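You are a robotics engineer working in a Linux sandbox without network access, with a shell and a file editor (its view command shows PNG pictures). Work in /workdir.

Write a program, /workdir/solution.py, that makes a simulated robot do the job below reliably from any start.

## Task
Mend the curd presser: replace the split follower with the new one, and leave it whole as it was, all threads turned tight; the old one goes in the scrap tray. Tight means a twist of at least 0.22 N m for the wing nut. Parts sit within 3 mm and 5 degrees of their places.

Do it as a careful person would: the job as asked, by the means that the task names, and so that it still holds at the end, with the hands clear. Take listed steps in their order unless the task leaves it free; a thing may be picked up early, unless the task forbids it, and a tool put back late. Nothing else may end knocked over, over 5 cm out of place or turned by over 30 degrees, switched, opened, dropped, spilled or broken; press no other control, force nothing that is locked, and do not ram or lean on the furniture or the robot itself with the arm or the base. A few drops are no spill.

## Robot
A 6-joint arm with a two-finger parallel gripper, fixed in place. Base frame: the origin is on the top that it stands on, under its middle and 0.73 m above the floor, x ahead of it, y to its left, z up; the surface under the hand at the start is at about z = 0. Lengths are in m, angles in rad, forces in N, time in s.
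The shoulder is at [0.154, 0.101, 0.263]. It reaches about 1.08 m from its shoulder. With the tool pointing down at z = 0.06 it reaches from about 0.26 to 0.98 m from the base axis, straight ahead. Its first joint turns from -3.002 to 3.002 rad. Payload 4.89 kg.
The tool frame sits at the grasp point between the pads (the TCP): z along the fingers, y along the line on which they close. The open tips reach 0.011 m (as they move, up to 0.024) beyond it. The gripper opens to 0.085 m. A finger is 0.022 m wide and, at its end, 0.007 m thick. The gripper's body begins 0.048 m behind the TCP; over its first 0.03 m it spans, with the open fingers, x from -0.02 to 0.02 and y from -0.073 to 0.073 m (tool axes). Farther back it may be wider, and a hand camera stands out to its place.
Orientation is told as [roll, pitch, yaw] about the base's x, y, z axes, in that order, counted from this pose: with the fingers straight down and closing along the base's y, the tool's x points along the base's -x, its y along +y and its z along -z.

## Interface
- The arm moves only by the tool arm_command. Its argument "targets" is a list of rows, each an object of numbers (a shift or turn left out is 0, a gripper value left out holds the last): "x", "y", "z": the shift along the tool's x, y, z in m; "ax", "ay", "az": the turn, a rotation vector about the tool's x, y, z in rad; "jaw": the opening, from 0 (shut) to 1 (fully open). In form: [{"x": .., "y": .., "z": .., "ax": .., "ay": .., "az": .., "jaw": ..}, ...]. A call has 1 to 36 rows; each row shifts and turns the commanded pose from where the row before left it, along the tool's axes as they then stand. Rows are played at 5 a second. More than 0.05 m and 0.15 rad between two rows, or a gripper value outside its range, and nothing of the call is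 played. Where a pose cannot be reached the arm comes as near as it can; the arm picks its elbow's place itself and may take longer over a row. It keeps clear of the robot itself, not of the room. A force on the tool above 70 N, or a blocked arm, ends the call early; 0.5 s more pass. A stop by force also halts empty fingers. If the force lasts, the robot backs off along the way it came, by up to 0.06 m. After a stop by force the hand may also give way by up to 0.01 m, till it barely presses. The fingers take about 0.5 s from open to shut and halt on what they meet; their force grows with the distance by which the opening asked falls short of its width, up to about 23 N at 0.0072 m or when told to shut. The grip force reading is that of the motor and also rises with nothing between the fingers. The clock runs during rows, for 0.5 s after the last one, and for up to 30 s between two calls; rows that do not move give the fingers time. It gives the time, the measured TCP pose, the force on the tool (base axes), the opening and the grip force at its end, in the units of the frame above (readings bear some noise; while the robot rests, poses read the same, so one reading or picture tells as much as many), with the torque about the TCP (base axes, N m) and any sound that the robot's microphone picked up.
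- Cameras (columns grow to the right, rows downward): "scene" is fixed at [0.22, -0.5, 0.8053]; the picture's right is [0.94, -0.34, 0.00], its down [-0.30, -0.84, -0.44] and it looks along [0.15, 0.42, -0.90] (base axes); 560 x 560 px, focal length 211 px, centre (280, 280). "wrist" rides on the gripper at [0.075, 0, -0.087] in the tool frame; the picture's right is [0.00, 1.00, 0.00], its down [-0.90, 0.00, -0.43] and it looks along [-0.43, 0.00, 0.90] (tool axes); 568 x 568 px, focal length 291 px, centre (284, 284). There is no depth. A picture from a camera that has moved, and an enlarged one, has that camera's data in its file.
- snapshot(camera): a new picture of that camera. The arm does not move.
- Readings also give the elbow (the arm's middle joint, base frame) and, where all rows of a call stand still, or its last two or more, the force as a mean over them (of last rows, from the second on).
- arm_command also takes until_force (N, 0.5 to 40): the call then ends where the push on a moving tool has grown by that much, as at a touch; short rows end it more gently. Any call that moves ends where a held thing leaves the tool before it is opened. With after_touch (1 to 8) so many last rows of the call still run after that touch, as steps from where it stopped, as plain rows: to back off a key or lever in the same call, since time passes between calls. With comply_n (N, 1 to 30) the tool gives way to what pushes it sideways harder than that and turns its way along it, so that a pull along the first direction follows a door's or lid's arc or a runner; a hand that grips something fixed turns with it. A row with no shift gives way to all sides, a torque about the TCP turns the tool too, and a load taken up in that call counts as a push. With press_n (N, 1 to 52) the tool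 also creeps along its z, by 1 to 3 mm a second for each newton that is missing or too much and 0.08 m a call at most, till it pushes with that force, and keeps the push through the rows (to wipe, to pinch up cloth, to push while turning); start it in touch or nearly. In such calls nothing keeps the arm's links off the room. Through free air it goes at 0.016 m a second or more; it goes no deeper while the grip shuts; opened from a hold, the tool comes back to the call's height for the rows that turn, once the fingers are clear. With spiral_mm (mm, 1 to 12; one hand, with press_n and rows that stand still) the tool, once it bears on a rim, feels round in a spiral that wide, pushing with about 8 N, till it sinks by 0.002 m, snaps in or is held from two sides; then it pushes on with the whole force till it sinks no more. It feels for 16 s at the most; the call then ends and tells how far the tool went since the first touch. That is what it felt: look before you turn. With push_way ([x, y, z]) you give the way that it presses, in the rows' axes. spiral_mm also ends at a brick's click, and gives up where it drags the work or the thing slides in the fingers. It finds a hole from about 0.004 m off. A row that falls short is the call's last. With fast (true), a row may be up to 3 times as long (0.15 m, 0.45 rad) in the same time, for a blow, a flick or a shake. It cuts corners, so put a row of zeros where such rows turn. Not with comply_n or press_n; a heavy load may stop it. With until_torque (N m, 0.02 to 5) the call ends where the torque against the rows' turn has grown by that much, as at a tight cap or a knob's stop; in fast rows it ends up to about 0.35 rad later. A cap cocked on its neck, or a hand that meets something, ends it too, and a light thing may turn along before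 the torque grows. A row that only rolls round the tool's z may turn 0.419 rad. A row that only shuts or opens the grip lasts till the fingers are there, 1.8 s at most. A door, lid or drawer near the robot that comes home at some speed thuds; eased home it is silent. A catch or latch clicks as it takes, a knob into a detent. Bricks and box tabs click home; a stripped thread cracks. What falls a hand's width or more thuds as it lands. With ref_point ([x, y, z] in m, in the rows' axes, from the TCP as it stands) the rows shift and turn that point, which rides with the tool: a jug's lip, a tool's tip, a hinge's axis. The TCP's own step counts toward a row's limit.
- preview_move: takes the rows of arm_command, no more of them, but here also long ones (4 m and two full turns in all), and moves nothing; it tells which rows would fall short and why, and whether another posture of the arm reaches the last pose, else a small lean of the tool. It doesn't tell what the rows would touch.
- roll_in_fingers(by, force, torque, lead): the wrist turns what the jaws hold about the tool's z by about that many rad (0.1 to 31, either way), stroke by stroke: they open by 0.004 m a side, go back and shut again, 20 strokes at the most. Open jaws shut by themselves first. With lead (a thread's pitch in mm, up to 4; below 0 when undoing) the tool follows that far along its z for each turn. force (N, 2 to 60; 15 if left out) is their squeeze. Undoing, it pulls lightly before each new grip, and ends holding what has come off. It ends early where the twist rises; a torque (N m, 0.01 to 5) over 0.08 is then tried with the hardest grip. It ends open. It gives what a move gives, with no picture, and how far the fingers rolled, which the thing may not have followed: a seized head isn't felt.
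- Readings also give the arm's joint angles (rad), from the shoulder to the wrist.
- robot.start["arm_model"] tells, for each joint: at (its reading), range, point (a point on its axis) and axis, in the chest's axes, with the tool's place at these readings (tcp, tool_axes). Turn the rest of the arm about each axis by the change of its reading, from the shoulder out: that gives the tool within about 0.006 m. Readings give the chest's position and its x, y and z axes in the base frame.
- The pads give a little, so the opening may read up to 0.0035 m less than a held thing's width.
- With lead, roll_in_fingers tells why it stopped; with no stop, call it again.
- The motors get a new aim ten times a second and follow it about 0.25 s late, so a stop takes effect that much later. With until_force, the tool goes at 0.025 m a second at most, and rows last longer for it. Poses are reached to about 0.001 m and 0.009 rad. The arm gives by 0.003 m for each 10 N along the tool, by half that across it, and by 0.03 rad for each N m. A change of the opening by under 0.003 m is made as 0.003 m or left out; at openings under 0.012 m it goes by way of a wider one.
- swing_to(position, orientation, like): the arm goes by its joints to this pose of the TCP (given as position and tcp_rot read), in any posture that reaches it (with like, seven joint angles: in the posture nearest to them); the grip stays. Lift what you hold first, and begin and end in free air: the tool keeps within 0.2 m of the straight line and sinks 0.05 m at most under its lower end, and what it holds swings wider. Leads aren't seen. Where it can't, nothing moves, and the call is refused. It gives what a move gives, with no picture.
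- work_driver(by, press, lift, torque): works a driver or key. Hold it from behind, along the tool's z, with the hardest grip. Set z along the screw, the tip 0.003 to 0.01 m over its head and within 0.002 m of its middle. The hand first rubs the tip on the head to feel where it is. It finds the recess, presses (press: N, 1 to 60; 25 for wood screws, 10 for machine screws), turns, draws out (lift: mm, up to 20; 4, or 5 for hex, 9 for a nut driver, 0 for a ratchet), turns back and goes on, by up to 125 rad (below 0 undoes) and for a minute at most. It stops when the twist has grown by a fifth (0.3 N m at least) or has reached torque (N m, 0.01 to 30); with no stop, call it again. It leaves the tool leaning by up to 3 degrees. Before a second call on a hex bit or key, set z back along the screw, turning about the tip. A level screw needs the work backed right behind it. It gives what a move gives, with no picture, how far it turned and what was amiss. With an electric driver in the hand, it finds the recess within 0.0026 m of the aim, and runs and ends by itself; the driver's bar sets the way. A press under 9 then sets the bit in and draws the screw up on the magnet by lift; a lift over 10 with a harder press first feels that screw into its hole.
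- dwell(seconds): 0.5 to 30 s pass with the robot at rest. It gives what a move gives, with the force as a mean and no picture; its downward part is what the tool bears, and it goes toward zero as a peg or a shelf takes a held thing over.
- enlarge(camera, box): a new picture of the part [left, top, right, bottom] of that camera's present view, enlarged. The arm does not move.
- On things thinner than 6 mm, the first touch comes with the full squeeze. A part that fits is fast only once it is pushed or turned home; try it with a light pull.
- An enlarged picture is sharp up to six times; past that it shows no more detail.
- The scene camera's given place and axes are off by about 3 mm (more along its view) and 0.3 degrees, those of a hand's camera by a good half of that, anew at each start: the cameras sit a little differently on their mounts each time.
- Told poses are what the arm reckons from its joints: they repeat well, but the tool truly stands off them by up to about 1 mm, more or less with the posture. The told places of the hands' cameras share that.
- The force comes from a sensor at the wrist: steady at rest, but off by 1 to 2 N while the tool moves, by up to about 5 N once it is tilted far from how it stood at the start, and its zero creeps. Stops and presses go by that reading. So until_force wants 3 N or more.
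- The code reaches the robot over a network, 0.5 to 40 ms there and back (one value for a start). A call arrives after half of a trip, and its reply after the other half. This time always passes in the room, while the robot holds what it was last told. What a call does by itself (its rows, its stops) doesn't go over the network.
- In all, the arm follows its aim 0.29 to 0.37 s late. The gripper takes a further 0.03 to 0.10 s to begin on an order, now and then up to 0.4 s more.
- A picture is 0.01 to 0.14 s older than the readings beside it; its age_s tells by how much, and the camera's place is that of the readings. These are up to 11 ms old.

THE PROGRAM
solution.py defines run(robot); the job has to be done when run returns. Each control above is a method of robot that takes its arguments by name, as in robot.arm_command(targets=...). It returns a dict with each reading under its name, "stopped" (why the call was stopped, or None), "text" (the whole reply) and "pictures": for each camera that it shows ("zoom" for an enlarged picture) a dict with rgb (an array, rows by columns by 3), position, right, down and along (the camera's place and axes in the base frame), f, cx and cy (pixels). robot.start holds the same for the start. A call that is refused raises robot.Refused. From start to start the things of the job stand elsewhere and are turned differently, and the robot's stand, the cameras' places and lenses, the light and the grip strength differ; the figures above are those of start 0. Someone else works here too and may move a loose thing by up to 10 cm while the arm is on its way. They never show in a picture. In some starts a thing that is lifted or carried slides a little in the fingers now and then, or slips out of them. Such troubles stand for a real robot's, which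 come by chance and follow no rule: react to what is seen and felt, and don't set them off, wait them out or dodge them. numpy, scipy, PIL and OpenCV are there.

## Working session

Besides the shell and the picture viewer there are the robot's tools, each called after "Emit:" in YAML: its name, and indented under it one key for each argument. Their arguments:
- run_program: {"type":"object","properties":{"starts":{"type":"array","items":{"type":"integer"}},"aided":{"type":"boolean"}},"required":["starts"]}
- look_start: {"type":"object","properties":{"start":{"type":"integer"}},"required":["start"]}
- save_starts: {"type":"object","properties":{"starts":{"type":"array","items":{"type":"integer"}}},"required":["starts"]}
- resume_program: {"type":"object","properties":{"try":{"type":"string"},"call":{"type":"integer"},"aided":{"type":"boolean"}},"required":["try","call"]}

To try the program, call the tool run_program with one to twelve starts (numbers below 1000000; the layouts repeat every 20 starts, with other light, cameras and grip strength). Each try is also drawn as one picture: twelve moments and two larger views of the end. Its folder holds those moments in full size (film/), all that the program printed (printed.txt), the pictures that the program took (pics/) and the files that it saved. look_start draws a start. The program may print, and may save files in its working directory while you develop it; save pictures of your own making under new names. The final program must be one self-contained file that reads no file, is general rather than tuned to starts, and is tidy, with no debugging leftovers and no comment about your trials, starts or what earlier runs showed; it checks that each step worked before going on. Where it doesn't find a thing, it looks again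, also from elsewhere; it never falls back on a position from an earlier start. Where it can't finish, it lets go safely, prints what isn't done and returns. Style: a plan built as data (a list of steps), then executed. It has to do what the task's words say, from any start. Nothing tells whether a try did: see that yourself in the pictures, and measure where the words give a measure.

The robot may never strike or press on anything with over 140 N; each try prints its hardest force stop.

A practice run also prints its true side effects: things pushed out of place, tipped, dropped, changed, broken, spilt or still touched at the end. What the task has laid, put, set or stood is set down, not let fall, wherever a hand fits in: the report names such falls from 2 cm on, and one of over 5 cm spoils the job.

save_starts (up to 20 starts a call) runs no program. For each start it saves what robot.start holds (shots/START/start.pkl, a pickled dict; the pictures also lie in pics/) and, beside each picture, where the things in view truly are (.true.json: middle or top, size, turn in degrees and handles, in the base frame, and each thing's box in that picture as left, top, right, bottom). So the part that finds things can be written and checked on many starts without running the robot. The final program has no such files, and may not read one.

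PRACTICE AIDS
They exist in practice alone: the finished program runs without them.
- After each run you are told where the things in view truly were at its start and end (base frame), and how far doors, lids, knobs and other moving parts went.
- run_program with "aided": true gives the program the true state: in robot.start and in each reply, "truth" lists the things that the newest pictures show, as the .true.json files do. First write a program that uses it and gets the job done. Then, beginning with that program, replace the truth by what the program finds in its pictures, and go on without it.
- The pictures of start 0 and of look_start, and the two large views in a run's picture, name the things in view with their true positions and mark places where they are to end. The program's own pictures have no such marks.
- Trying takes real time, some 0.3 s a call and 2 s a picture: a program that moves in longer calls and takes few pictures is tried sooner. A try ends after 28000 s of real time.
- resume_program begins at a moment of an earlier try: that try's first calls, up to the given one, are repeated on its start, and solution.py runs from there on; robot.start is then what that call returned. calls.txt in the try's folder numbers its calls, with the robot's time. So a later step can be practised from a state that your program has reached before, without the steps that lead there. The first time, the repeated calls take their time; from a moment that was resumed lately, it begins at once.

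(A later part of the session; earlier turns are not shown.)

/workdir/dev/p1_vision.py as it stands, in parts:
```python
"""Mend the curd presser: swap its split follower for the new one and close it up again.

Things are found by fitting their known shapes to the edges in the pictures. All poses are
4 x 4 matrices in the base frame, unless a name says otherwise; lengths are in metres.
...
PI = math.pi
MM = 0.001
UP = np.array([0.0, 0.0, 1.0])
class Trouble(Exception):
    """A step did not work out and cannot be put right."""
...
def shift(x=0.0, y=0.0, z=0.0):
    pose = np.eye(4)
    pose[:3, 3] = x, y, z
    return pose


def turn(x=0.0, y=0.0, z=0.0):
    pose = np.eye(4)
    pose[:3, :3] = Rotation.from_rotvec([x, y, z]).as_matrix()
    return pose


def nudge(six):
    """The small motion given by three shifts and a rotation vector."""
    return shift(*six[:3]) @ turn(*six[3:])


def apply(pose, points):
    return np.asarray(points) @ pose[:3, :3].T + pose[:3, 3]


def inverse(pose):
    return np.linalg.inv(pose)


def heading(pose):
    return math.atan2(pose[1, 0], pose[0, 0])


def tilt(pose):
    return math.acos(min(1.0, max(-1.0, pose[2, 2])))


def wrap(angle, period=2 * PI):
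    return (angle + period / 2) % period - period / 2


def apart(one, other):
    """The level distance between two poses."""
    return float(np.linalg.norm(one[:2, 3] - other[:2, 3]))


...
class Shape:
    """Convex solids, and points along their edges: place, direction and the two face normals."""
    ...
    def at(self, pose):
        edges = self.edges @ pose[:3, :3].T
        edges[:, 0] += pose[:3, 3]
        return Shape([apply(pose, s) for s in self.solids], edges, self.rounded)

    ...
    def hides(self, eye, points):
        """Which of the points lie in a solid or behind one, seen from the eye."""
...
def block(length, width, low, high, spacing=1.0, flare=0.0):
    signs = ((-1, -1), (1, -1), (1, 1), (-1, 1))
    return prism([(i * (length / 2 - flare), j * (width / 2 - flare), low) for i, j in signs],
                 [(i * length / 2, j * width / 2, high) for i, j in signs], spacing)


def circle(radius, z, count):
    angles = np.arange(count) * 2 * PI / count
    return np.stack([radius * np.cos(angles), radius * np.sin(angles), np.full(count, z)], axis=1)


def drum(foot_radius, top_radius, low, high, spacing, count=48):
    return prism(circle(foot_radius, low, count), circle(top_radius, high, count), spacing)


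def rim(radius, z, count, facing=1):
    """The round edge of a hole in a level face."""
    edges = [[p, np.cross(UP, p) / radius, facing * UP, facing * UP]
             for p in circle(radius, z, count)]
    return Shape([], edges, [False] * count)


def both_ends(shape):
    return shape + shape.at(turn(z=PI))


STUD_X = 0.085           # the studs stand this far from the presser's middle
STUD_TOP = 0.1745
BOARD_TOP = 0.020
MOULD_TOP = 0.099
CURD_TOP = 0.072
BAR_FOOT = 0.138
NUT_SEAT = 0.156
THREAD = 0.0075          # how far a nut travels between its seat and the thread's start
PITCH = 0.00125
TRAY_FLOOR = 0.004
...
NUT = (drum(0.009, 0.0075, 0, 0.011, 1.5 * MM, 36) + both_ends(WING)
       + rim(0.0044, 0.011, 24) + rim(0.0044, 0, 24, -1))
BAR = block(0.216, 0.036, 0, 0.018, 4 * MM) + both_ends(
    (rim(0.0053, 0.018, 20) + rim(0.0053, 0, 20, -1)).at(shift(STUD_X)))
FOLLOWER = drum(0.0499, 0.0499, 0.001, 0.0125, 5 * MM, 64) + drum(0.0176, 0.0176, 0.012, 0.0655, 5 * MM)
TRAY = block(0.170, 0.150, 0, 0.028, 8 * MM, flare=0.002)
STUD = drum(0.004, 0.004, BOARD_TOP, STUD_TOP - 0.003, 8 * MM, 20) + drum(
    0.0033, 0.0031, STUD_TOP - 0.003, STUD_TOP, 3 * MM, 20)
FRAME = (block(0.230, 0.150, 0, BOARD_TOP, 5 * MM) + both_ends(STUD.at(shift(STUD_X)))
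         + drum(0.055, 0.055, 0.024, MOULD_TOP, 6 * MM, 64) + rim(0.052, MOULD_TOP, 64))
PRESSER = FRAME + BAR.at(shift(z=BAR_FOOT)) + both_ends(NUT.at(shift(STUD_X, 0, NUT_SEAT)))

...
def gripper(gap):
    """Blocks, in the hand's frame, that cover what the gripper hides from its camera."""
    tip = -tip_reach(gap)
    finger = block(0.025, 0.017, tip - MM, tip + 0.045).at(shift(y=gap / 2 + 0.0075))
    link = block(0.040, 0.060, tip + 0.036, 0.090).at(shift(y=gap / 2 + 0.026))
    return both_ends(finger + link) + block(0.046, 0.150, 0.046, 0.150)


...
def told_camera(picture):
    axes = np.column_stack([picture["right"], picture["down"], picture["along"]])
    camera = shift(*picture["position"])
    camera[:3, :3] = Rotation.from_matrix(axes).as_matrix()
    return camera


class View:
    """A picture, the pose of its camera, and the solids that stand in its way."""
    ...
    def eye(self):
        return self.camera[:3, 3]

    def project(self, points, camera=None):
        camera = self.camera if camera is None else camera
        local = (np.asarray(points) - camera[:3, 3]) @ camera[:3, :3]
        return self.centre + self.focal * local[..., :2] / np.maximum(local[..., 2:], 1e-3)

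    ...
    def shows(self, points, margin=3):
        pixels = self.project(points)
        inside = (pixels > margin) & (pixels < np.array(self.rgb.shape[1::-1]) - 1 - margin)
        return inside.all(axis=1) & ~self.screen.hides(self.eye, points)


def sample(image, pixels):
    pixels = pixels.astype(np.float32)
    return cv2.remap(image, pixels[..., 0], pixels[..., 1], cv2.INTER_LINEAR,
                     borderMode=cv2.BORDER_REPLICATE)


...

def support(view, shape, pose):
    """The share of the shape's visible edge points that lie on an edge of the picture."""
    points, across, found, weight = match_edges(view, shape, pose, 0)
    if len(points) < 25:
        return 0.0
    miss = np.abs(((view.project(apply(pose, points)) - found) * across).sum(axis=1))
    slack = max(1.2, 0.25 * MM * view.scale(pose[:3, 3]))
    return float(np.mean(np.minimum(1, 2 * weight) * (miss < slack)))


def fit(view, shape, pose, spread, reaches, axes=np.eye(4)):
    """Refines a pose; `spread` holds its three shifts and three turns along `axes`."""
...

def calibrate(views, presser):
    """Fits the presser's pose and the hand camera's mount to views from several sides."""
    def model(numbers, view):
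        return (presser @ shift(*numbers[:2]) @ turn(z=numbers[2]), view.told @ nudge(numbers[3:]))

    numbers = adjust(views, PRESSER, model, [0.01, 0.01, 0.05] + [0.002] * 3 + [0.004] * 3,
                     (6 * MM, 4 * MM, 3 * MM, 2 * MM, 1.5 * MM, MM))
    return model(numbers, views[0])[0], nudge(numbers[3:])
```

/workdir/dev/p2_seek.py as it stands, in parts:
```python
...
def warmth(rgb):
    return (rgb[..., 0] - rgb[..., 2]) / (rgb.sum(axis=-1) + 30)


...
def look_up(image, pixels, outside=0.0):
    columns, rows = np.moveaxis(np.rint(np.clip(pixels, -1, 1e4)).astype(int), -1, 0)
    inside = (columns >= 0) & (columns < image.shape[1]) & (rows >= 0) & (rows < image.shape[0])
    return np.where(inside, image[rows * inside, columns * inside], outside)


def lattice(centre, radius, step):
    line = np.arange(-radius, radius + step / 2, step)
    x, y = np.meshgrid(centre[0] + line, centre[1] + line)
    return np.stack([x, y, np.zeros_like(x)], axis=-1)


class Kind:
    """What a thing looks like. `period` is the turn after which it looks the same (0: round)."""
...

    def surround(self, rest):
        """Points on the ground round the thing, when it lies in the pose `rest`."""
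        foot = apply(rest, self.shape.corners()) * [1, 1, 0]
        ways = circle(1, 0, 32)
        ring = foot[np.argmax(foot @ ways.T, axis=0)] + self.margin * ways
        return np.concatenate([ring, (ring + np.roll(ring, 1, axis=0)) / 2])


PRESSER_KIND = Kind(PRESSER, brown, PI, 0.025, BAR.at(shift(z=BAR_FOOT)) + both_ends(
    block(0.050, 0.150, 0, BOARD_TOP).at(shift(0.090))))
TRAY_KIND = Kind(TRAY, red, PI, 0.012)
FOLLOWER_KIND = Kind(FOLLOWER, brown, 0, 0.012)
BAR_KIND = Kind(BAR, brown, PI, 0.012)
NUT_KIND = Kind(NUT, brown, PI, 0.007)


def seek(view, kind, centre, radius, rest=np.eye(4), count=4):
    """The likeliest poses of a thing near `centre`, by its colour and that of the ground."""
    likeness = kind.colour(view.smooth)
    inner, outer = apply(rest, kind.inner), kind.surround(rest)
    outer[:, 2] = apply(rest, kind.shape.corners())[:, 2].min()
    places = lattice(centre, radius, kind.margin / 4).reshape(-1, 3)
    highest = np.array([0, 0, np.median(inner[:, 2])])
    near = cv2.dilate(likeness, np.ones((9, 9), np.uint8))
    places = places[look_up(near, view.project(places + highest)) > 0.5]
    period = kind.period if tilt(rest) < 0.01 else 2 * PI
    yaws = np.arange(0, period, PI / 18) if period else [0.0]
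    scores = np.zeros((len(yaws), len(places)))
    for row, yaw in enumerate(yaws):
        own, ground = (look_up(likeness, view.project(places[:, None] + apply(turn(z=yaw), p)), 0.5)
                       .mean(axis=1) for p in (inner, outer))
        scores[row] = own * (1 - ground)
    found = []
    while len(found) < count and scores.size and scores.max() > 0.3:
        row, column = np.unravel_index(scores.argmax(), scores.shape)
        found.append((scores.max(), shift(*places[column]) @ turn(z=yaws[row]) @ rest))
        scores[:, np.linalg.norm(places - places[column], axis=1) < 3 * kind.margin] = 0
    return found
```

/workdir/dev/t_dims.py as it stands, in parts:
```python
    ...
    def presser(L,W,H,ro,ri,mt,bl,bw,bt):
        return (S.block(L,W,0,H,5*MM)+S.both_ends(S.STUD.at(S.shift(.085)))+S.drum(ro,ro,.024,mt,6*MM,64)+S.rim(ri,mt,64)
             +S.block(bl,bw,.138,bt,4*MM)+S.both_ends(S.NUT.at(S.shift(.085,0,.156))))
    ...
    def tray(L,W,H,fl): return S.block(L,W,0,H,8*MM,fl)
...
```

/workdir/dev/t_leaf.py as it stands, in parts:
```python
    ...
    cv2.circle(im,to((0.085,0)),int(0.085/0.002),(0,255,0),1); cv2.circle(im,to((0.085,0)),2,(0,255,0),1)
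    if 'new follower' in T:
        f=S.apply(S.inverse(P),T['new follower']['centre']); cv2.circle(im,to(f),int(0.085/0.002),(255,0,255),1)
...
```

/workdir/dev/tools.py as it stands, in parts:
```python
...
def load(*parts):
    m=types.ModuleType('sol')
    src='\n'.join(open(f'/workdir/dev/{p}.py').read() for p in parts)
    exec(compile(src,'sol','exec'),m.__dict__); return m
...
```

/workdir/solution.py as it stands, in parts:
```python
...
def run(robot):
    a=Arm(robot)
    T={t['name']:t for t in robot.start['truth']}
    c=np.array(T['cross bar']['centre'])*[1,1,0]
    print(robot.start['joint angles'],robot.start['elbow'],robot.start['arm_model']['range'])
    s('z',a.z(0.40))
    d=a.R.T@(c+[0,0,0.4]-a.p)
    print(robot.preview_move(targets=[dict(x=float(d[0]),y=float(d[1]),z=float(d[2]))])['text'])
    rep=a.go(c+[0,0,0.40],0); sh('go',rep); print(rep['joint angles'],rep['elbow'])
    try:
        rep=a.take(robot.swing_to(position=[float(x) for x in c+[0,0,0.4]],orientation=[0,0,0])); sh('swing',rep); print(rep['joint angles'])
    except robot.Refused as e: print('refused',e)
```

View /tmp/m.png

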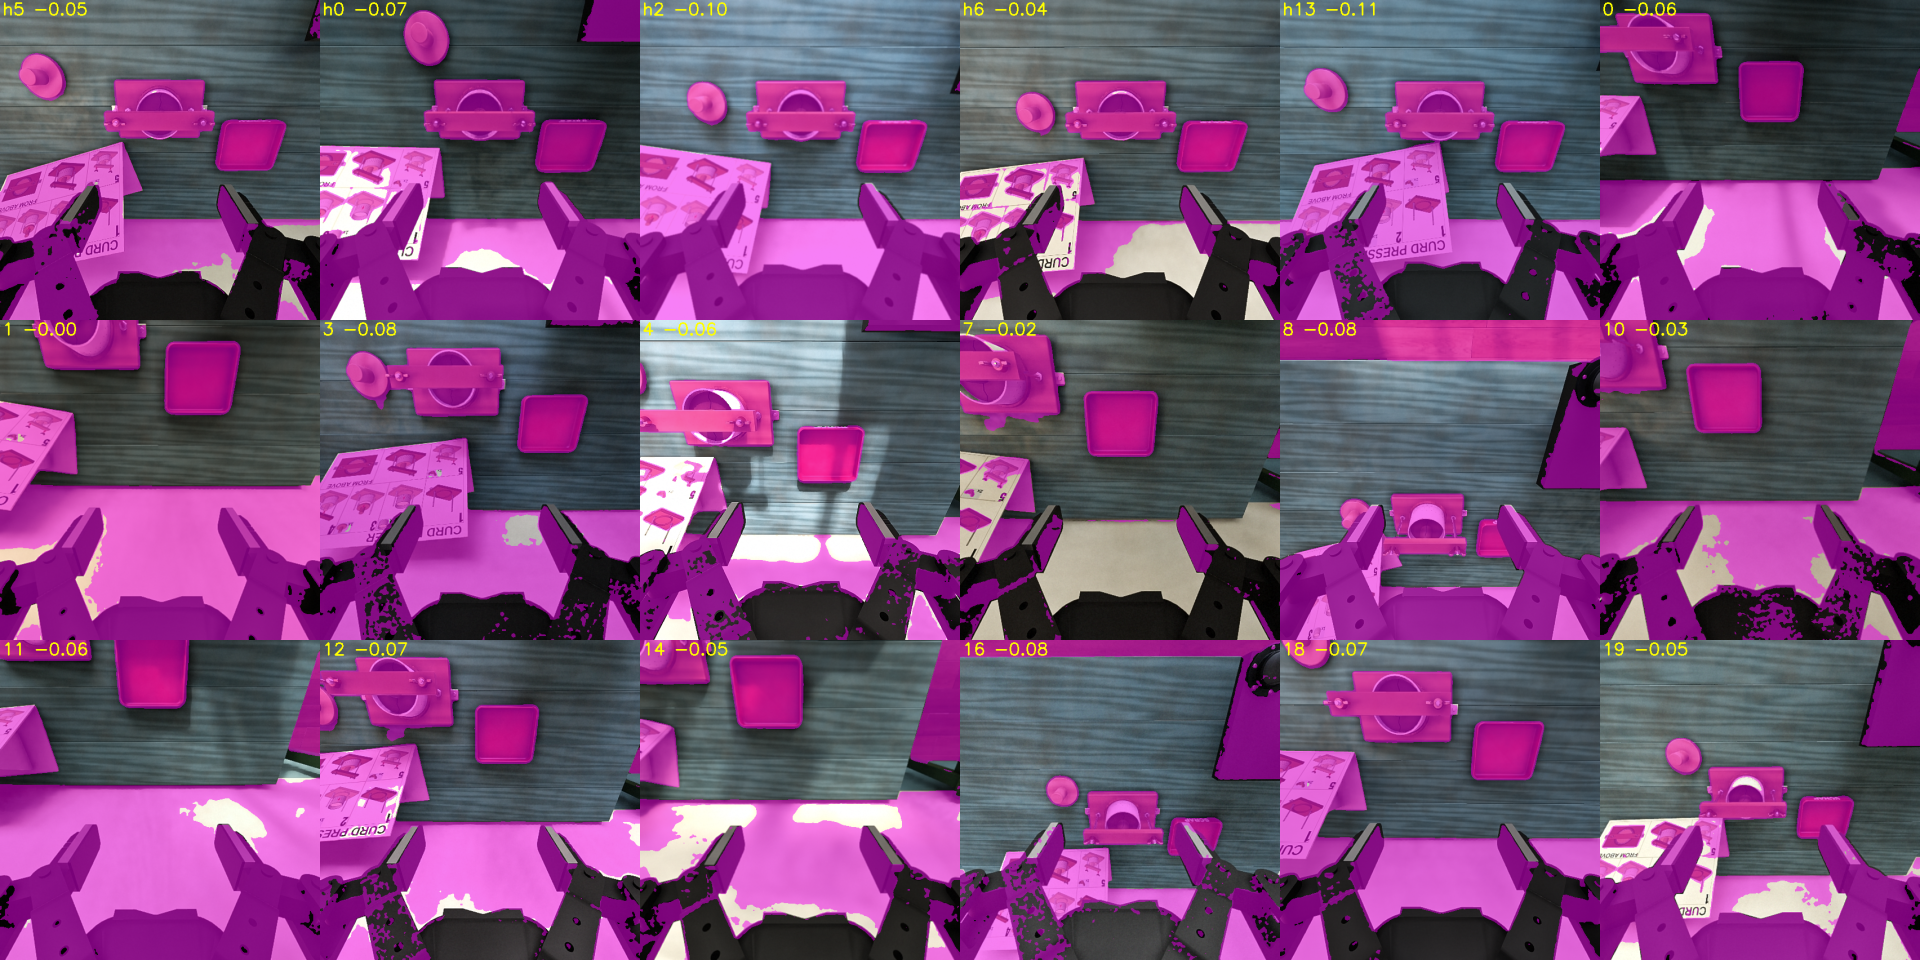

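```bash
cd /workdir/dev; python3 - <<'E'
s=open('p1_vision.py').read()
s=s.replace('''def apart(one, other):''','''def level(position, yaw):
    return shift(*position) @ turn(z=yaw)


def at_height(pose, z):
    return shift(z=z - pose[2, 3]) @ pose


def apart(one, other):''')
s=s.replace('''FRAME = (block(0.230, 0.150, 0, BOARD_TOP, 5 * MM) + both_ends(STUD.at(shift(STUD_X)))
         + drum(0.055, 0.055, 0.024, MOULD_TOP, 6 * MM, 64) + rim(0.052, MOULD_TOP, 64))
''','''STUDS = both_ends(STUD.at(shift(STUD_X)))
MOULD = drum(0.055, 0.055, 0.024, MOULD_TOP, 6 * MM, 64) + rim(0.052, MOULD_TOP, 64)
MOULD_WALL = sum((block(0.004, 0.022, BOARD_TOP, MOULD_TOP + MM).at(turn(z=k * PI / 8) @ shift(0.0535))
                  for k in range(16)), Shape())
FRAME = block(0.230, 0.150, 0, BOARD_TOP, 5 * MM) + STUDS + MOULD
''')
s=s.replace('''def sample(image, pixels):''','''    def paint(self, likeness, unknown):
        """The picture's `likeness`, with the value `unknown` where the screen hides the scene."""
        height, width = likeness.shape
        pixels = np.stack(np.meshgrid(np.arange(2, width, 4), np.arange(2, height, 4)), axis=-1)
        rays = np.insert((pixels.reshape(-1, 2) - self.centre) / self.focal, 2, 1, axis=1)
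        hidden = self.screen.hides(self.eye, apply(self.camera, rays)).reshape(pixels.shape[:2])
        hidden = cv2.resize(hidden.astype(np.uint8), (width, height), interpolation=cv2.INTER_NEAREST)
        return np.where(hidden, np.float32(unknown), likeness.astype(np.float32))


def sample(image, pixels):''').replace('''return inside.all(axis=1) & ~self.screen.hides(self.eye, points)


    def paint''','''return inside.all(axis=1) & ~self.screen.hides(self.eye, points)

    def paint''')
s=s.replace('''def calibrate(views, presser):''','''def best_fit(view, shape, guesses, spread, reaches, axes=np.eye(4)):
    """Refines guesses until one fits very well; gives the best one's support and pose."""
    best = 0.0, None
    for guess in guesses:
        pose = fit(view, shape, guess, spread, reaches, axes)
        best = max(best, (support(view, shape, pose), pose), key=lambda entry: entry[0])
        if best[0] > SURE:
            break
    return best


def calibrate(views, presser):''')
s=s.replace('''def support(view, shape, pose):''','''LIKELY, SURE = 0.55, 0.75    # supports from which a fit is believed, and not bettered


def support(view, shape, pose):''')
open('p1_vision.py','w').write(s)

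s=open('p2_seek.py').read()
s=s[:s.index('    def surround')]+'''    def surround(self, rest):
        """Evenly spaced points on the ground round the thing, when it lies in the pose `rest`."""
        corners = apply(rest, self.shape.corners())
        ways = circle(1, 0, 72)
        ring = corners[np.argmax(corners @ ways.T, axis=0)] + self.margin * ways
        ring[:, 2] = corners[:, 2].min()
        ring = np.concatenate([ring, ring[:1]])
        way = np.cumsum(np.linalg.norm(np.diff(ring, axis=0, prepend=ring[:1]), axis=1))
        stops = np.linspace(0, way[-1], 48, endpoint=False)
        return np.stack([np.interp(stops, way, column) for column in ring.T], axis=1)

    def spread(self, across, turned):
        """How far a thing that stands on a known level may be off its guessed pose."""
        return across, across, 0, 0, 0, turned if self.period else 0


PRESSER_KIND = Kind(PRESSER, brown, PI, 0.025, BAR.at(shift(z=BAR_FOOT)) + both_ends(
    block(0.050, 0.150, 0, BOARD_TOP).at(shift(0.090))))
TRAY_KIND = Kind(TRAY, red, PI, 0.012)
FOLLOWER_KIND = Kind(FOLLOWER, brown, 0, 0.012)
BAR_KIND = Kind(BAR, brown, PI, 0.012)
NUT_KIND = Kind(NUT, brown, PI, 0.007)


def seek(view, kind, centre, radius, rest=np.eye(4), count=6):
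    """The likeliest poses of a thing near `centre`, by its colour and that of the ground."""
    likeness = view.paint(kind.colour(view.smooth), 0.5)
    inner, outer = apply(rest, kind.inner), kind.surround(rest)
    places = lattice(centre, radius, kind.margin / 3).reshape(-1, 3)
    near = cv2.dilate(likeness, np.ones((7, 7), np.uint8))
    places = places[look_up(near, view.project(places + [0, 0, np.median(inner[:, 2])])) > 0.6]
    period = kind.period if tilt(rest) < 0.01 else 2 * PI
    yaws = np.arange(0, period, PI / 18) if period else [0.0]
    scores = np.zeros((len(yaws), len(places)))
    for row, yaw in enumerate(yaws):
        own, ground = (look_up(likeness, view.project(places[:, None] + apply(turn(z=yaw), p)), 0.5)
                       .mean(axis=1) for p in (inner, outer))
        scores[row] = own * (1 - ground)
    found = []
    while len(found) < count and scores.size and scores.max() > 0.45:
        row, column = np.unravel_index(scores.argmax(), scores.shape)
        found.append(level(places[column], yaws[row]) @ rest)
        scores[:, np.linalg.norm(places - places[column], axis=1) < 3 * kind.margin] = 0
    return found


def sight(view, kind, centre, radius, rests=(np.eye(4),), taken=()):
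    """The pose of a thing near `centre`, but not at a `taken` pose; None if none is seen."""
    guesses = [pose for rest in rests for pose in seek(view, kind, centre, radius, rest)
               if all(apart(pose, other) > 0.015 or abs(pose[2, 3] - other[2, 3]) > 0.015
                      for other in taken)]
    grade, pose = best_fit(view, kind.shape, guesses, kind.spread(kind.margin, 0.2),
                           kind.margin * np.array([0.6, 0.4, 0.2, 0.1]))
    return pose if grade > LIKELY else None


class Ground:
    """A map of the bare bench round a place, from one picture; x and y follow `frame`."""

    STEP = 0.005

    def __init__(self, view, frame, radius):
        self.frame, self.radius = frame, radius
        self.cells = lattice((0, 0), radius, self.STEP)
        blurred = cv2.GaussianBlur(view.rgb, (0, 0), 2.0)
        pixels = view.project(apply(frame, self.cells))
        warm = look_up(view.paint(warmth(blurred), np.nan), pixels, np.nan)
        self.bare = warm < np.nanpercentile(warm, 30) + 0.075

    def mark(self, pose, radius, bare):
        place = apply(inverse(self.frame), pose[:3, 3])
        self.bare[np.linalg.norm((self.cells - place)[..., :2], axis=-1) < radius] = bare

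    def room(self, points):
        """How far each point, given in the map's frame, is from all that is not bare."""
        distances = distance_transform_edt(self.bare) * self.STEP
        return look_up(distances, (points[..., :2] + self.radius) / self.STEP)
'''
open('p2_seek.py','w').write(s)
E
cat > p3_arm.py <<'E'


# ---------------------------------------------------------------------------------- the arm

TRAVEL = 0.26            # with the TCP this high, the hand and its load clear the presser
LOOKOUT = 0.36           # and this high, all else on the bench
TWIST_LIMIT = 2.85       # the last joint is kept within this angle


class Slipped(Exception):
    """What the fingers held has left them."""


class Arm:
    """Moves the hand, whose frame sits at the TCP with z up and x away from the camera."""

    def __init__(self, robot):
        self.robot = robot
        self.loaded = False
        self.read(robot.start)
        self.aim = self.hand
        model = robot.start["arm_model"]
        self.base = np.add(robot.start["chest position"], model["point"][0])[:2]
        self.offset = np.subtract(model["tcp"], model["point"][0]) @ model["axis"][1]
        self.mount = inverse(self.hand) @ told_camera(robot.start["pictures"]["wrist"])

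    def read(self, reply):
        self.hand = shift(*reply["position"])
        self.hand[:3, :3] = Rotation.from_euler("xyz", reply["tcp_rot"]).as_matrix()
        self.gap = reply["finger_gap"]
        self.joints = list(reply["joint angles"])
        self.torque = reply["torque"][2]
        if self.loaded and self.gap < 2 * MM:
            self.loaded = False
            self.aim = self.hand
            raise Slipped()

    def pause(self):
        self.read(self.robot.dwell(seconds=0.5))

    def radius(self, pose):
        return float(np.linalg.norm(pose[:2, 3] - self.base))

    def bearing(self, pose):
        """The first joint's angle with the hand at this pose."""
        x, y = pose[:2, 3] - self.base
        return math.atan2(y, x) - math.asin(self.offset / max(self.radius(pose), 0.2))

    def twist(self, pose):
        """The last joint's angle with the hand at this pose."""
        return wrap(self.joints[-1] + self.bearing(pose) - self.bearing(self.hand)
                    - heading(pose) + heading(self.hand))

    def easy(self, position, yaw=0.0, period=0):
        """The level hand at a position, turned to a like yaw that twists the wrist least."""
        twist = self.twist(level(position, yaw))
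        return level(position, yaw + twist - (wrap(twist, period) if period else 0))

    def rows(self, start, goal, step):
        """Rows along the straight line, turning the way round that the wrist allows."""
        yaw = (wrap(self.bearing(goal) - self.bearing(start))
               - self.twist(goal) + self.twist(start))
        leans = [Rotation.from_matrix((turn(z=-heading(pose)) @ pose)[:3, :3]).as_rotvec()
                 for pose in (start, goal)]
        way = goal[:3, 3] - start[:3, 3]
        count = max(1, math.ceil(np.linalg.norm(way) / step),
                    math.ceil((abs(yaw) + np.linalg.norm(leans[1] - leans[0])) / 0.14))
        poses = [level(start[:3, 3] + part * way, heading(start) + part * yaw)
                 @ turn(*(leans[0] + part * (leans[1] - leans[0])))
                 for part in np.linspace(0, 1, count + 1)]
        return [as_row(inverse(a) @ b) for a, b in zip(poses, poses[1:])]

    def play(self, rows, **options):
        """Plays rows; tells whether they ran to their end."""
        for first in range(0, len(rows), 36):
            batch = rows[first:first + 36]
            reply = self.robot.arm_command(targets=batch, **options)
            self.read(reply)
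            if reply["stopped"] or "out of reach" in reply["text"]:
                self.aim = self.hand
                return False
            for row in batch:
                self.aim = self.aim @ from_row(row)
        return True

    def reaches(self, *poses):
        """Whether the arm can go along straight lines through these poses."""
        rows = [row for a, b in zip((self.aim,) + poses, poses) for row in self.rows(a, b, 1.0)]
        rows = [as_row(np.linalg.multi_dot([np.eye(4)] + [from_row(row) for row in rows[k:k + 3]]))
                for k in range(0, len(rows), 3)] if len(rows) > 36 else rows
        return "fall short" not in self.robot.preview_move(targets=rows)["text"]

    def move(self, goal):
        if not self.play(self.rows(self.aim, goal, 0.025 if self.loaded else 0.04)):
            self.pause()
            raise Trouble("the arm was stopped on its way")

    def rise(self, z):
        if self.aim[2, 3] < z - MM:
            self.move(at_height(self.aim, z))

    def travel(self, goal):
        """Goes to a pose, over the top of things unless it is close by."""
        if apart(self.aim, goal) > 0.025 or abs(self.twist(goal) - self.twist(self.aim)) > 0.5:
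            self.rise(TRAVEL)
            over = at_height(goal, max(TRAVEL, goal[2, 3]))
            if apart(self.aim, goal) < 0.025 or self.reaches(over):
                self.move(over)
            else:
                self.swing(at_height(goal, max(LOOKOUT, goal[2, 3])))
        if not np.allclose(self.aim, goal, atol=1e-5):
            self.move(goal)

    def swing(self, goal):
        self.rise(LOOKOUT)
        angles = Rotation.from_matrix(goal[:3, :3]).as_euler("xyz")
        like = [self.bearing(goal)] + self.joints[1:-1] + [self.twist(goal)]
        try:
            reply = self.robot.swing_to(position=goal[:3, 3].tolist(), orientation=angles.tolist(),
                                        like=[float(angle) for angle in like])
        except self.robot.Refused:
            raise Trouble("the arm cannot get there") from None
        self.read(reply)
        self.aim = self.hand if reply["stopped"] else goal
        if reply["stopped"]:
            raise Trouble("the arm was stopped on its way")

    def settle(self, goal):
        """Goes to a pose close by and trims what the readings show to be off."""
        self.move(goal)
        for _ in range(3):
            off = inverse(goal) @ self.hand
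            if (apart(goal, self.hand) < 0.4 * MM and abs(off[2, 3]) < 0.8 * MM
                    and tilt(off) < 0.008 and abs(heading(off)) < 0.008):
                break
            self.aim = self.hand
            self.move(goal)

    def feel(self, goal, force, step):
        """Goes to a pose till it meets something; tells whether it did."""
        start = self.aim
        if self.play(self.rows(start, goal, step), until_force=force):
            return False
        self.pause()
        way = goal[:3, 3] - start[:3, 3]
        self.aim = shift(*way * (way @ (self.hand - goal)[:3, 3]) / (way @ way)) @ goal
        return True

    def jaws(self, opening):
        self.loaded = False
        self.play([{"jaw": opening}])


def as_row(motion):
    """A motion along the hand's axes as a row along the tool's."""
    numbers = np.append(motion[:3, 3], Rotation.from_matrix(motion[:3, :3]).as_rotvec())
    return {name: float(sign * number) for (name, sign), number in zip(ROW_AXES.items(), numbers)}


def from_row(row):
    return nudge([sign * row.get(name, 0.0) for name, sign in ROW_AXES.items()])


ROW_AXES = {"x": -1, "y": 1, "z": -1, "ax": -1, "ay": 1, "az": -1}
E
cat > p4_job.py <<'E'


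# ---------------------------------------------------------------------------------- the job

TIGHT = 0.33             # N m: well over the 0.22 asked for
SNUG = 0.12              # N m: a nut that takes this much has stopped running freely


class Part:
    """A loose part: how it is gripped, where it belongs in the presser and where it is."""

    def __init__(self, kind, grip, width, jaw, look, home=None, mouth=None):
        self.kind, self.shape = kind, kind.shape
        self.grip = grip         # the TCP's height over its foot when it is held
        self.width = width
        self.jaw = jaw           # the opening that clears it
        self.look = look         # the TCP's height over its foot for a close look
        self.home = home         # in the presser's frame
        self.mouth = mouth       # the height at which its foot meets what it goes on or in
        self.pose = None
        self.hold = None         # in the hand's frame


def wing_nut(x):
    return Part(NUT_KIND, 0.026, 0.018, 0.6, 0.070, shift(x, 0, NUT_SEAT), STUD_TOP)


def follower():
    return Part(FOLLOWER_KIND, 0.063, 0.036, 0.75, 0.150, shift(z=CURD_TOP), MOULD_TOP)


class Job:
    """The steps of the plan, and what they share."""

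    def __init__(self, robot):
        self.robot = robot
        self.arm = Arm(robot)
        self.presser = None
        self.front = 1           # the presser's side, along its y, with the most bare bench
        self.load = None
        self.tray = Part(TRAY_KIND, 0, 0, 1.0, TRAVEL)
        self.parts = {
            "near nut": wing_nut(-STUD_X), "far nut": wing_nut(STUD_X),
            "cross bar": Part(BAR_KIND, 0.025, 0.036, 0.75, 0.150, shift(z=BAR_FOOT), STUD_TOP),
            "split follower": follower(), "new follower": follower()}

    # Looking

    def look(self, at=None, behind=Shape()):
        """A picture of the hand's camera, enlarged round the points `at` if they are given."""
        arm = self.arm
        arm.pause()
        camera = arm.hand @ arm.mount
        whole = View(self.robot.start["pictures"]["wrist"], camera)
        picture = self.picture("wrist", whole, at)
        return View(picture, camera, gripper(arm.gap).at(arm.hand) + behind)

    def picture(self, name, whole, at):
        size = min(whole.rgb.shape[:2])
        if at is not None:
            pixels = whole.project(at)
            side = max(size / 5, 1.5 * np.ptp(pixels, axis=0).max())
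            if side < 0.8 * size:
                middle = (pixels.min(axis=0) + pixels.max(axis=0)) / 2
                left, top = (int(n) for n in np.clip(middle - side / 2, 0, size - side - 1))
                box = [left, top, left + int(side), top + int(side)]
                return self.robot.enlarge(camera=name, box=box)["pictures"]["zoom"]
        return self.robot.snapshot(camera=name)["pictures"][name]

    def scene(self):
        return View(self.robot.snapshot(camera="scene")["pictures"]["scene"])

    def lookouts(self, centre, height, spacing):
        """Pictures from over a place, then from all round it, as far as the arm gets."""
        stations = [(0.0, 0.0, height, 0.0)] + [(0.0, 0.0, LOOKOUT, yaw) for yaw in (PI / 2, -PI / 2)]
        stations += [(x, y, LOOKOUT, 0.0) for x, y, _ in circle(spacing, 0, 6)]
        for x, y, z, yaw in stations:
            hand = self.arm.easy((centre[0] + x, centre[1] + y, z)) @ turn(z=yaw)
            if 0.3 < self.arm.radius(hand) < 0.9:
                try:
                    self.arm.rise(z if x or y else TRAVEL)
                    self.arm.travel(hand)
                except Trouble:
                    continue
                yield self.look()

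    def in_presser(self, pose):
        x, y, z = apply(inverse(self.presser), pose[:3, 3])
        return abs(x) < 0.1 and abs(y) < 0.03 and z > 0.05

    def others(self, part):
        return [other.pose for other in self.parts.values()
                if other is not part and other.pose is not None]

    def find(self, part):
        """Looks for a part round where it was last seen; gives the picture that shows it."""
        centre = (self.presser if part.pose is None else part.pose)[:2, 3]
        for view in self.lookouts(centre, TRAVEL, 0.25):
            for radius in (0.03, 0.16, 0.45):
                pose = sight(view, part.kind, centre, radius, taken=self.others(part))
                if pose is not None:
                    part.pose = pose
                    return view
        raise Trouble("it is nowhere to be seen")

    def view_at(self, part, guess, spread, yaws=(0.0,)):
        """Takes a close picture of a part; tells whether it is near the guessed pose."""
        behind = (STUDS + MOULD_WALL).at(self.presser)
        view = self.look(apply(guess, part.shape.corners()), behind)
        grade, pose = best_fit(view, part.shape, [guess @ turn(z=yaw) for yaw in yaws], spread,
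                               part.kind.margin * np.array([0.4, 0.25, 0.15, 0.08]))
        if grade > LIKELY:
            part.pose = pose
        return grade > LIKELY

    def over(self, part, pose, height):
        """The level hand this high over a part's pose, ready to grip it."""
        yaw = heading(pose if part.kind.period else self.presser)
        return self.arm.easy(pose[:3, 3] + height * UP, yaw, PI)

    # Finding the work

    def survey(self):
        """Finds the presser, the tray and the new follower, and calibrates the hand's camera."""
        self.arm.jaws(1.0)
        views = self.measure_presser()
        for name, part in self.parts.items():
            if name != "new follower":
                part.pose = self.presser @ part.home
        for part in (self.tray, self.parts["new follower"]):
            for view in views + [self.scene()]:
                part.pose = sight(view, part.kind, self.presser[:2, 3], 0.5, taken=self.others(part))
                if part.pose is not None:
                    break
            else:
                self.find(part)
        ground = Ground(views[0], self.presser, 0.35)
        self.front = 1 if ground.cells[ground.bare][:, 1].mean() > 0 else -1

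    def presser_leads(self):
        """Poses at which the presser may be, from ever more pictures."""
        pictures = self.robot.start["pictures"]
        for view in (View(pictures["scene"]), View(pictures["wrist"])):
            yield from seek(view, PRESSER_KIND, self.arm.base, 0.95, count=1)
        for view in self.lookouts(self.robot.start["position"], LOOKOUT, 0.35):
            for each in (view, self.scene()):
                yield from seek(each, PRESSER_KIND, self.arm.base, 0.95, count=1)

    def measure_presser(self):
        arm = self.arm
        for lead in self.presser_leads():
            if not 0.3 < arm.radius(lead) < 0.9:
                continue
            arm.rise(LOOKOUT)
            arm.travel(arm.easy(lead[:3, 3] + LOOKOUT * UP, heading(lead), PI))
            views = [self.look()]
            pose = sight(views[0], PRESSER_KIND, lead[:2, 3], 0.12)
            if pose is None:
                continue
            hand = arm.easy(pose[:3, 3] + TRAVEL * UP)
            for yaw in (-0.75 * PI, -0.25 * PI, 0.25 * PI, 0.75 * PI):
                arm.travel(hand @ turn(z=yaw))
                views.append(self.look())
            pose, correction = calibrate(views[1:], pose)
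            for view in views:
                view.camera = view.told @ correction
            if np.mean([support(view, PRESSER, pose) for view in views[1:]]) > LIKELY:
                arm.mount = arm.mount @ correction
                self.presser = arm.easy(pose[:3, 3], heading(pose), PI)
                return views
        raise Trouble("the presser is nowhere to be seen")

    def free_place(self, part):
        """A place on the bare bench beside the presser where a part can be laid."""
        arm = self.arm
        for height, yaw in ((LOOKOUT, 0.0), (LOOKOUT + 0.06, -self.front * PI / 3)):
            arm.travel(self.presser @ level((0, 0, height), yaw))
            ground = Ground(self.look(), self.presser, 0.5)
            for pose in self.others(part):
                ground.mark(pose, 0.025, False)
            half = part.shape.corners()[:, 0].max() - 0.02
            spots = ground.cells[::2, ::2].reshape(-1, 3)
            spots = spots[(self.front * spots[:, 1] > 0.16) & (np.linalg.norm(spots, axis=1) < 0.36)]
            line = np.linspace([-half, 0, 0], [half, 0, 0], 9)
            room = ground.room(spots[:, None] + line).min(axis=1)
            cost = np.linalg.norm(spots, axis=1) - 4 * np.minimum(room, 0.085)
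            for index in [i for i in np.argsort(cost) if room[i] > 0.055][:60:3]:
                place = self.presser @ shift(*spots[index])
                poses = [self.over(part, place, z) for z in (TRAVEL, part.grip)]
                if 0.33 < arm.radius(place) < 0.85 and arm.reaches(*poses):
                    return place
        raise Trouble("there is no free place on the bench")

    # Taking and putting

    def approach(self, part):
        """Brings the open hand close over a part that it has just seen there."""
        arm = self.arm
        arm.jaws(part.jaw)
        for _ in range(4):
            if self.in_presser(part.pose):
                hand = self.over(part, part.pose, part.look)
            else:
                hand = self.roomy_grip(part, self.find(part))
            arm.travel(hand)
            if self.view_at(part, part.pose, part.kind.spread(3 * MM, 0.1)):
                return
            part.pose = at_height(part.pose, 0.0)
        raise Trouble("it does not show where it should be")

    def roomy_grip(self, part, view):
        """The hand over a part on the bench, turned to where camera and knuckles have room."""
        ground = Ground(view, level(part.pose[:3, 3] * [1, 1, 0], 0), 0.25)
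        for point in np.linspace(-1, 1, 11) * max(0, part.shape.corners()[:, 0].max() - 0.05):
            ground.mark(part.pose @ shift(point), 0.075, True)
        hand = self.arm.easy(part.pose[:3, 3] + part.look * UP, heading(part.pose), part.kind.period)
        hands = [hand @ turn(z=yaw) for yaw in np.arange(0, 2 * PI, part.kind.period or PI / 8)]

        def merit(choice):
            bulk = apply(turn(z=heading(choice)), [(-0.08, 0, 0), (0, 0.05, 0), (0, -0.05, 0)])
            return min(ground.room(bulk).min(), 0.05) - 0.005 * abs(self.arm.twist(choice))

        return max((each for each in hands if abs(self.arm.twist(each)) < TWIST_LIMIT), key=merit)

    def grasp(self, part):
        """Closes the fingers on a part, wherever it is by now."""
        arm = self.arm
        for _ in range(4):
            self.approach(part)
            askew = wrap(heading(part.pose) - heading(arm.aim), PI) if part.kind.period else 0
            hand = level(part.pose[:3, 3] + part.grip * UP, heading(arm.aim) + askew)
            top = part.pose[2, 3] + part.shape.corners()[:, 2].max()
            arm.settle(at_height(hand, top + 0.028))
            if not arm.feel(hand, 6, 4 * MM):
                arm.settle(hand)
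                arm.jaws(0.0)
                if abs(arm.gap - part.width) < 4 * MM:
                    part.hold = shift(z=-part.grip)
                    self.load, arm.loaded = part, True
                    return
                arm.jaws(part.jaw)
            arm.rise(part.pose[2, 3] + part.look)
        raise Trouble("the fingers do not get hold of it")

    def take(self, part):
        """Lifts a part straight up, clear of what it sat on or in."""
        arm = self.arm
        for _ in range(3):
            self.grasp(part)
            start = arm.aim
            clear = part.mouth + 6 * MM if self.in_presser(part.pose) else part.pose[2, 3] + 0.01
            if not arm.feel(at_height(start, clear + part.grip), 9, 3 * MM):
                return
            arm.move(start)
            self.release()
            if part.kind is NUT_KIND and self.in_presser(part.pose):
                self.spin(part, 2 * PI)
            arm.rise(part.pose[2, 3] + part.look)
        raise Trouble("it does not come free")

    def release(self):
        part, self.load = self.load, None
        part.pose = self.arm.hand @ part.hold
        self.arm.jaws(part.jaw)

    def check_hold(self, part):
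        """Measures how a part sits in the fingers; tells whether it could be made out."""
        arm = self.arm
        view = self.look(apply(arm.hand @ part.hold, part.shape.corners()))
        slides = [(0, 0, 0, 0, 0, 0)] + [
            sign * np.array(six) for six in ((5 * MM, 0, 0, 0, 0, 0), (0, 0, 0, 0, 0.15, 0))
            for sign in (1, -1)]
        guesses = [arm.hand @ nudge(six) @ part.hold for six in slides]
        spin = {NUT_KIND: 0.2, BAR_KIND: 0.02, FOLLOWER_KIND: 0}[part.kind]
        grade, pose = best_fit(view, part.shape, guesses, (3 * MM, MM, 3 * MM, 0.01, 0.06, spin),
                               part.kind.margin * np.array([0.4, 0.25, 0.15, 0.08]), arm.hand)
        if grade > LIKELY:
            part.hold = inverse(arm.hand) @ pose
        return grade > LIKELY

    def lower(self, part, target, mouth, entry=np.eye(4)):
        """Lowers the held part to a pose; tells whether it came to rest there.

        From the height `mouth` down it may meet something; `entry` shifts it at that height.
        """
        arm = self.arm
        target = self.over(part, target, 0)
        arm.travel(at_height(target, mouth + 0.015) @ inverse(part.hold))
        self.check_hold(part)
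        arm.settle(entry @ at_height(target, mouth + 0.005) @ inverse(part.hold))
        met = arm.feel(shift(z=-0.008) @ target @ inverse(part.hold), 4, 1.5 * MM)
        return met and (arm.hand @ part.hold)[2, 3] < target[2, 3] + 4 * MM

    def carry(self, part, target, mouth, entries=(np.eye(4),)):
        """Takes a part to the pose that `target()` gives and sets it down there."""
        arm = self.arm
        for _ in range(4):
            try:
                self.take(part)
                pose = target()
                for entry in entries:
                    if self.lower(part, pose, mouth, entry):
                        break
                    arm.rise(mouth + part.grip + 0.01)
                else:
                    raise Trouble("it does not go into its place")
                self.release()
            except Slipped:
                print("  it slipped from the fingers")
                self.load, part.pose = None, at_height(arm.hand, 0.0)
                arm.rise(TRAVEL)
                continue
            arm.move(at_height(arm.aim, pose[2, 3] + part.look))
            if self.view_at(part, pose, part.kind.spread(3 * MM, 0.2)):
                return
        raise Trouble("it does not stay where it is put")

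    def lay_aside(self, part):
        place = self.free_place(part)
        self.carry(part, lambda: place, 0.005)

    def scrap(self, part):
        self.find(self.tray)
        self.carry(part, self.tray_floor, TRAY.corners()[:, 2].max())
        if apart(part.pose, self.tray.pose) > 0.025:
            raise Trouble("it is not in the tray")

    def tray_floor(self):
        """The middle of the tray, seen again past the follower in the fingers."""
        arm = self.arm
        for side in (0.07, -0.07):
            arm.travel(self.over(self.load, self.tray.pose, TRAVEL) @ shift(0.06, side))
            view = self.look(behind=FOLLOWER.at(arm.hand @ self.load.hold))
            pose = sight(view, TRAY_KIND, self.tray.pose[:2, 3], 0.2)
            if pose is not None:
                self.tray.pose = pose
                return at_height(pose, TRAY_FLOOR)
        raise Trouble("the tray is out of sight")

    def install(self, part):
        """Puts a part into its place in the presser; a nut goes on its stud's tip."""
        target = self.presser @ part.home
        first = np.eye(4)
        if part.kind is NUT_KIND:
            target = shift(z=THREAD) @ target
        if part.kind is FOLLOWER_KIND:
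            first = shift(*(self.mould() - self.presser)[:3, 3])
        entries = [first, first] + [shift(*way) @ first for way in circle(1.2 * MM, 0, 6)]
        self.carry(part, lambda: target, part.mouth, entries)

    def mould(self):
        """Where the empty mould stands; it has a little play on the board."""
        self.arm.travel(self.presser @ shift(z=TRAVEL))
        view = self.look(apply(self.presser, MOULD.corners()), STUDS.at(self.presser))
        grade, pose = best_fit(view, MOULD, [self.presser], (2 * MM, 2 * MM, 0, 0, 0, 0),
                               (3 * MM, 2 * MM, MM))
        if grade < LIKELY:
            raise Trouble("the mould is not in its place")
        return pose

    # Turning the nuts

    def view_nut(self, nut, rise=3 * MM, across=0.5 * MM):
        """Measures the height and the wings' heading of a nut on its stud."""
        yaws = [0.0] + [sign * k * PI / 10 for k in range(1, 6) for sign in (1, -1)]
        if not self.view_at(nut, nut.pose, (across, across, rise, 0, 0, 0.2), yaws):
            raise Trouble("the nut does not show on its stud")

    def reach_nut(self, nut, **spreads):
        """Brings the open fingers down round a nut on its stud."""
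        arm = self.arm
        arm.jaws(nut.jaw)
        arm.travel(self.over(nut, nut.pose, nut.look))
        self.view_nut(nut, **spreads)
        hand = self.over(nut, nut.pose, nut.grip)
        arm.settle(shift(z=0.025) @ hand)
        if arm.feel(hand, 6, 4 * MM):
            raise Trouble("something is in the fingers' way")
        arm.settle(hand)

    def roll(self, angle, **options):
        count = math.ceil(abs(angle) / 0.4)
        return self.arm.play([{"az": -angle / count}] * count, **options) if count else True

    def wind_back(self, nut, way):
        """Lines the open fingers up with the wings; gives the turn that is then free."""
        arm = self.arm
        twist = way * arm.twist(level(nut.pose[:3, 3], heading(nut.pose)))
        twist = PI / 2 + 0.6 - (PI / 2 + 0.6 - twist) % PI
        self.roll(arm.twist(arm.aim) - way * twist)
        return twist + PI / 2

    def spin(self, nut, angle):
        """Turns a nut by strokes, undoing it if the angle is positive; tells if it ran freely."""
        arm = self.arm
        way = math.copysign(1, angle)
        while way * angle > 0.01:
            stroke = way * min(self.wind_back(nut, way), abs(angle))
            foot = np.clip(nut.pose[2, 3] + stroke * PITCH / (2 * PI), NUT_SEAT, NUT_SEAT + THREAD)
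            hand = level((*nut.pose[:2, 3], foot + nut.grip), heading(arm.aim))
            if apart(arm.hand, hand) > 0.8 * MM:
                arm.settle(at_height(hand, arm.aim[2, 3]))
            arm.play([{"jaw": 0.0}, as_row(inverse(arm.aim) @ hand)])
            if abs(arm.gap - nut.width) > 4 * MM:
                raise Trouble("the fingers do not get hold of the nut")
            free = self.roll(stroke, **({} if way > 0 else {"until_torque": SNUG}))
            nut.pose = level((*nut.pose[:2, 3], foot), heading(arm.hand))
            arm.jaws(nut.jaw)
            if not free:
                return False
            angle -= stroke
        return True

    def unscrew(self, nut):
        """Undoes a nut until it rests loose on its stud's tip."""
        self.reach_nut(nut, rise=0, across=2 * MM)
        nut.home = inverse(self.presser) @ level(nut.pose[:3, 3], heading(self.presser))
        self.spin(nut, PI / 2)
        for _ in range(3):
            self.view_nut(nut)
            left = NUT_SEAT + THREAD - nut.pose[2, 3]
            if left < 0.6 * MM:
                return self.arm.rise(nut.pose[2, 3] + nut.look)
            self.spin(nut, 2 * PI * left / PITCH + PI)
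        raise Trouble("the nut does not rise on its thread")

    def run_down(self, nut):
        """Screws a nut down from its stud's tip until it bears on the bar."""
        self.reach_nut(nut)
        for _ in range(5):
            free = self.spin(nut, -2 * PI * (nut.pose[2, 3] - NUT_SEAT) / PITCH - 2 * PI)
            self.view_nut(nut)
            if not free and nut.pose[2, 3] < NUT_SEAT + MM:
                return self.arm.rise(nut.pose[2, 3] + nut.look)
            if not free:
                self.spin(nut, PI)
        raise Trouble("the nut does not run down its thread")

    def steady_torque(self):
        readings = []
        for _ in range(5):
            self.arm.pause()
            readings.append(self.arm.torque)
        return float(np.mean(readings))

    def tighten(self, nut):
        """Turns a seated nut on until the wrist feels it tight."""
        arm = self.arm
        self.reach_nut(nut)
        room = self.wind_back(nut, -1)
        arm.settle(level(nut.pose[:3, 3] + nut.grip * UP, heading(arm.aim)))
        zero = self.steady_torque()
        arm.jaws(0.0)
        start, torque = arm.twist(arm.aim), 0.0
        while torque < TIGHT - 0.02 and arm.twist(arm.aim) - start < room - 0.1:
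            self.arm.play([{"az": 0.03}] * max(1, round((TIGHT - torque) / 0.03)))
            torque = self.steady_torque() - zero
        nut.pose = level(nut.pose[:3, 3], heading(arm.hand))
        arm.jaws(nut.jaw)
        arm.rise(nut.pose[2, 3] + nut.look)
        print(f"  it took {torque:.2f} N m")
        if torque < TIGHT - 0.02:
            raise Trouble("the nut does not come tight")

    # Finishing

    def inspect(self):
        """Checks that every part of the presser is back in its place."""
        for name in ("cross bar", "near nut", "far nut"):
            part = self.parts[name]
            self.arm.travel(self.over(part, part.pose, part.look))
            if part.kind is NUT_KIND:
                self.view_nut(part)
            elif not self.view_at(part, part.pose, part.kind.spread(2 * MM, 0.05)):
                raise Trouble(f"the {name} does not show in its place")
            if np.linalg.norm((part.pose - self.presser @ part.home)[:3, 3]) > 3 * MM:
                raise Trouble(f"the {name} is out of its place")

    def withdraw(self):
        self.arm.rise(LOOKOUT)

    def give_up(self):
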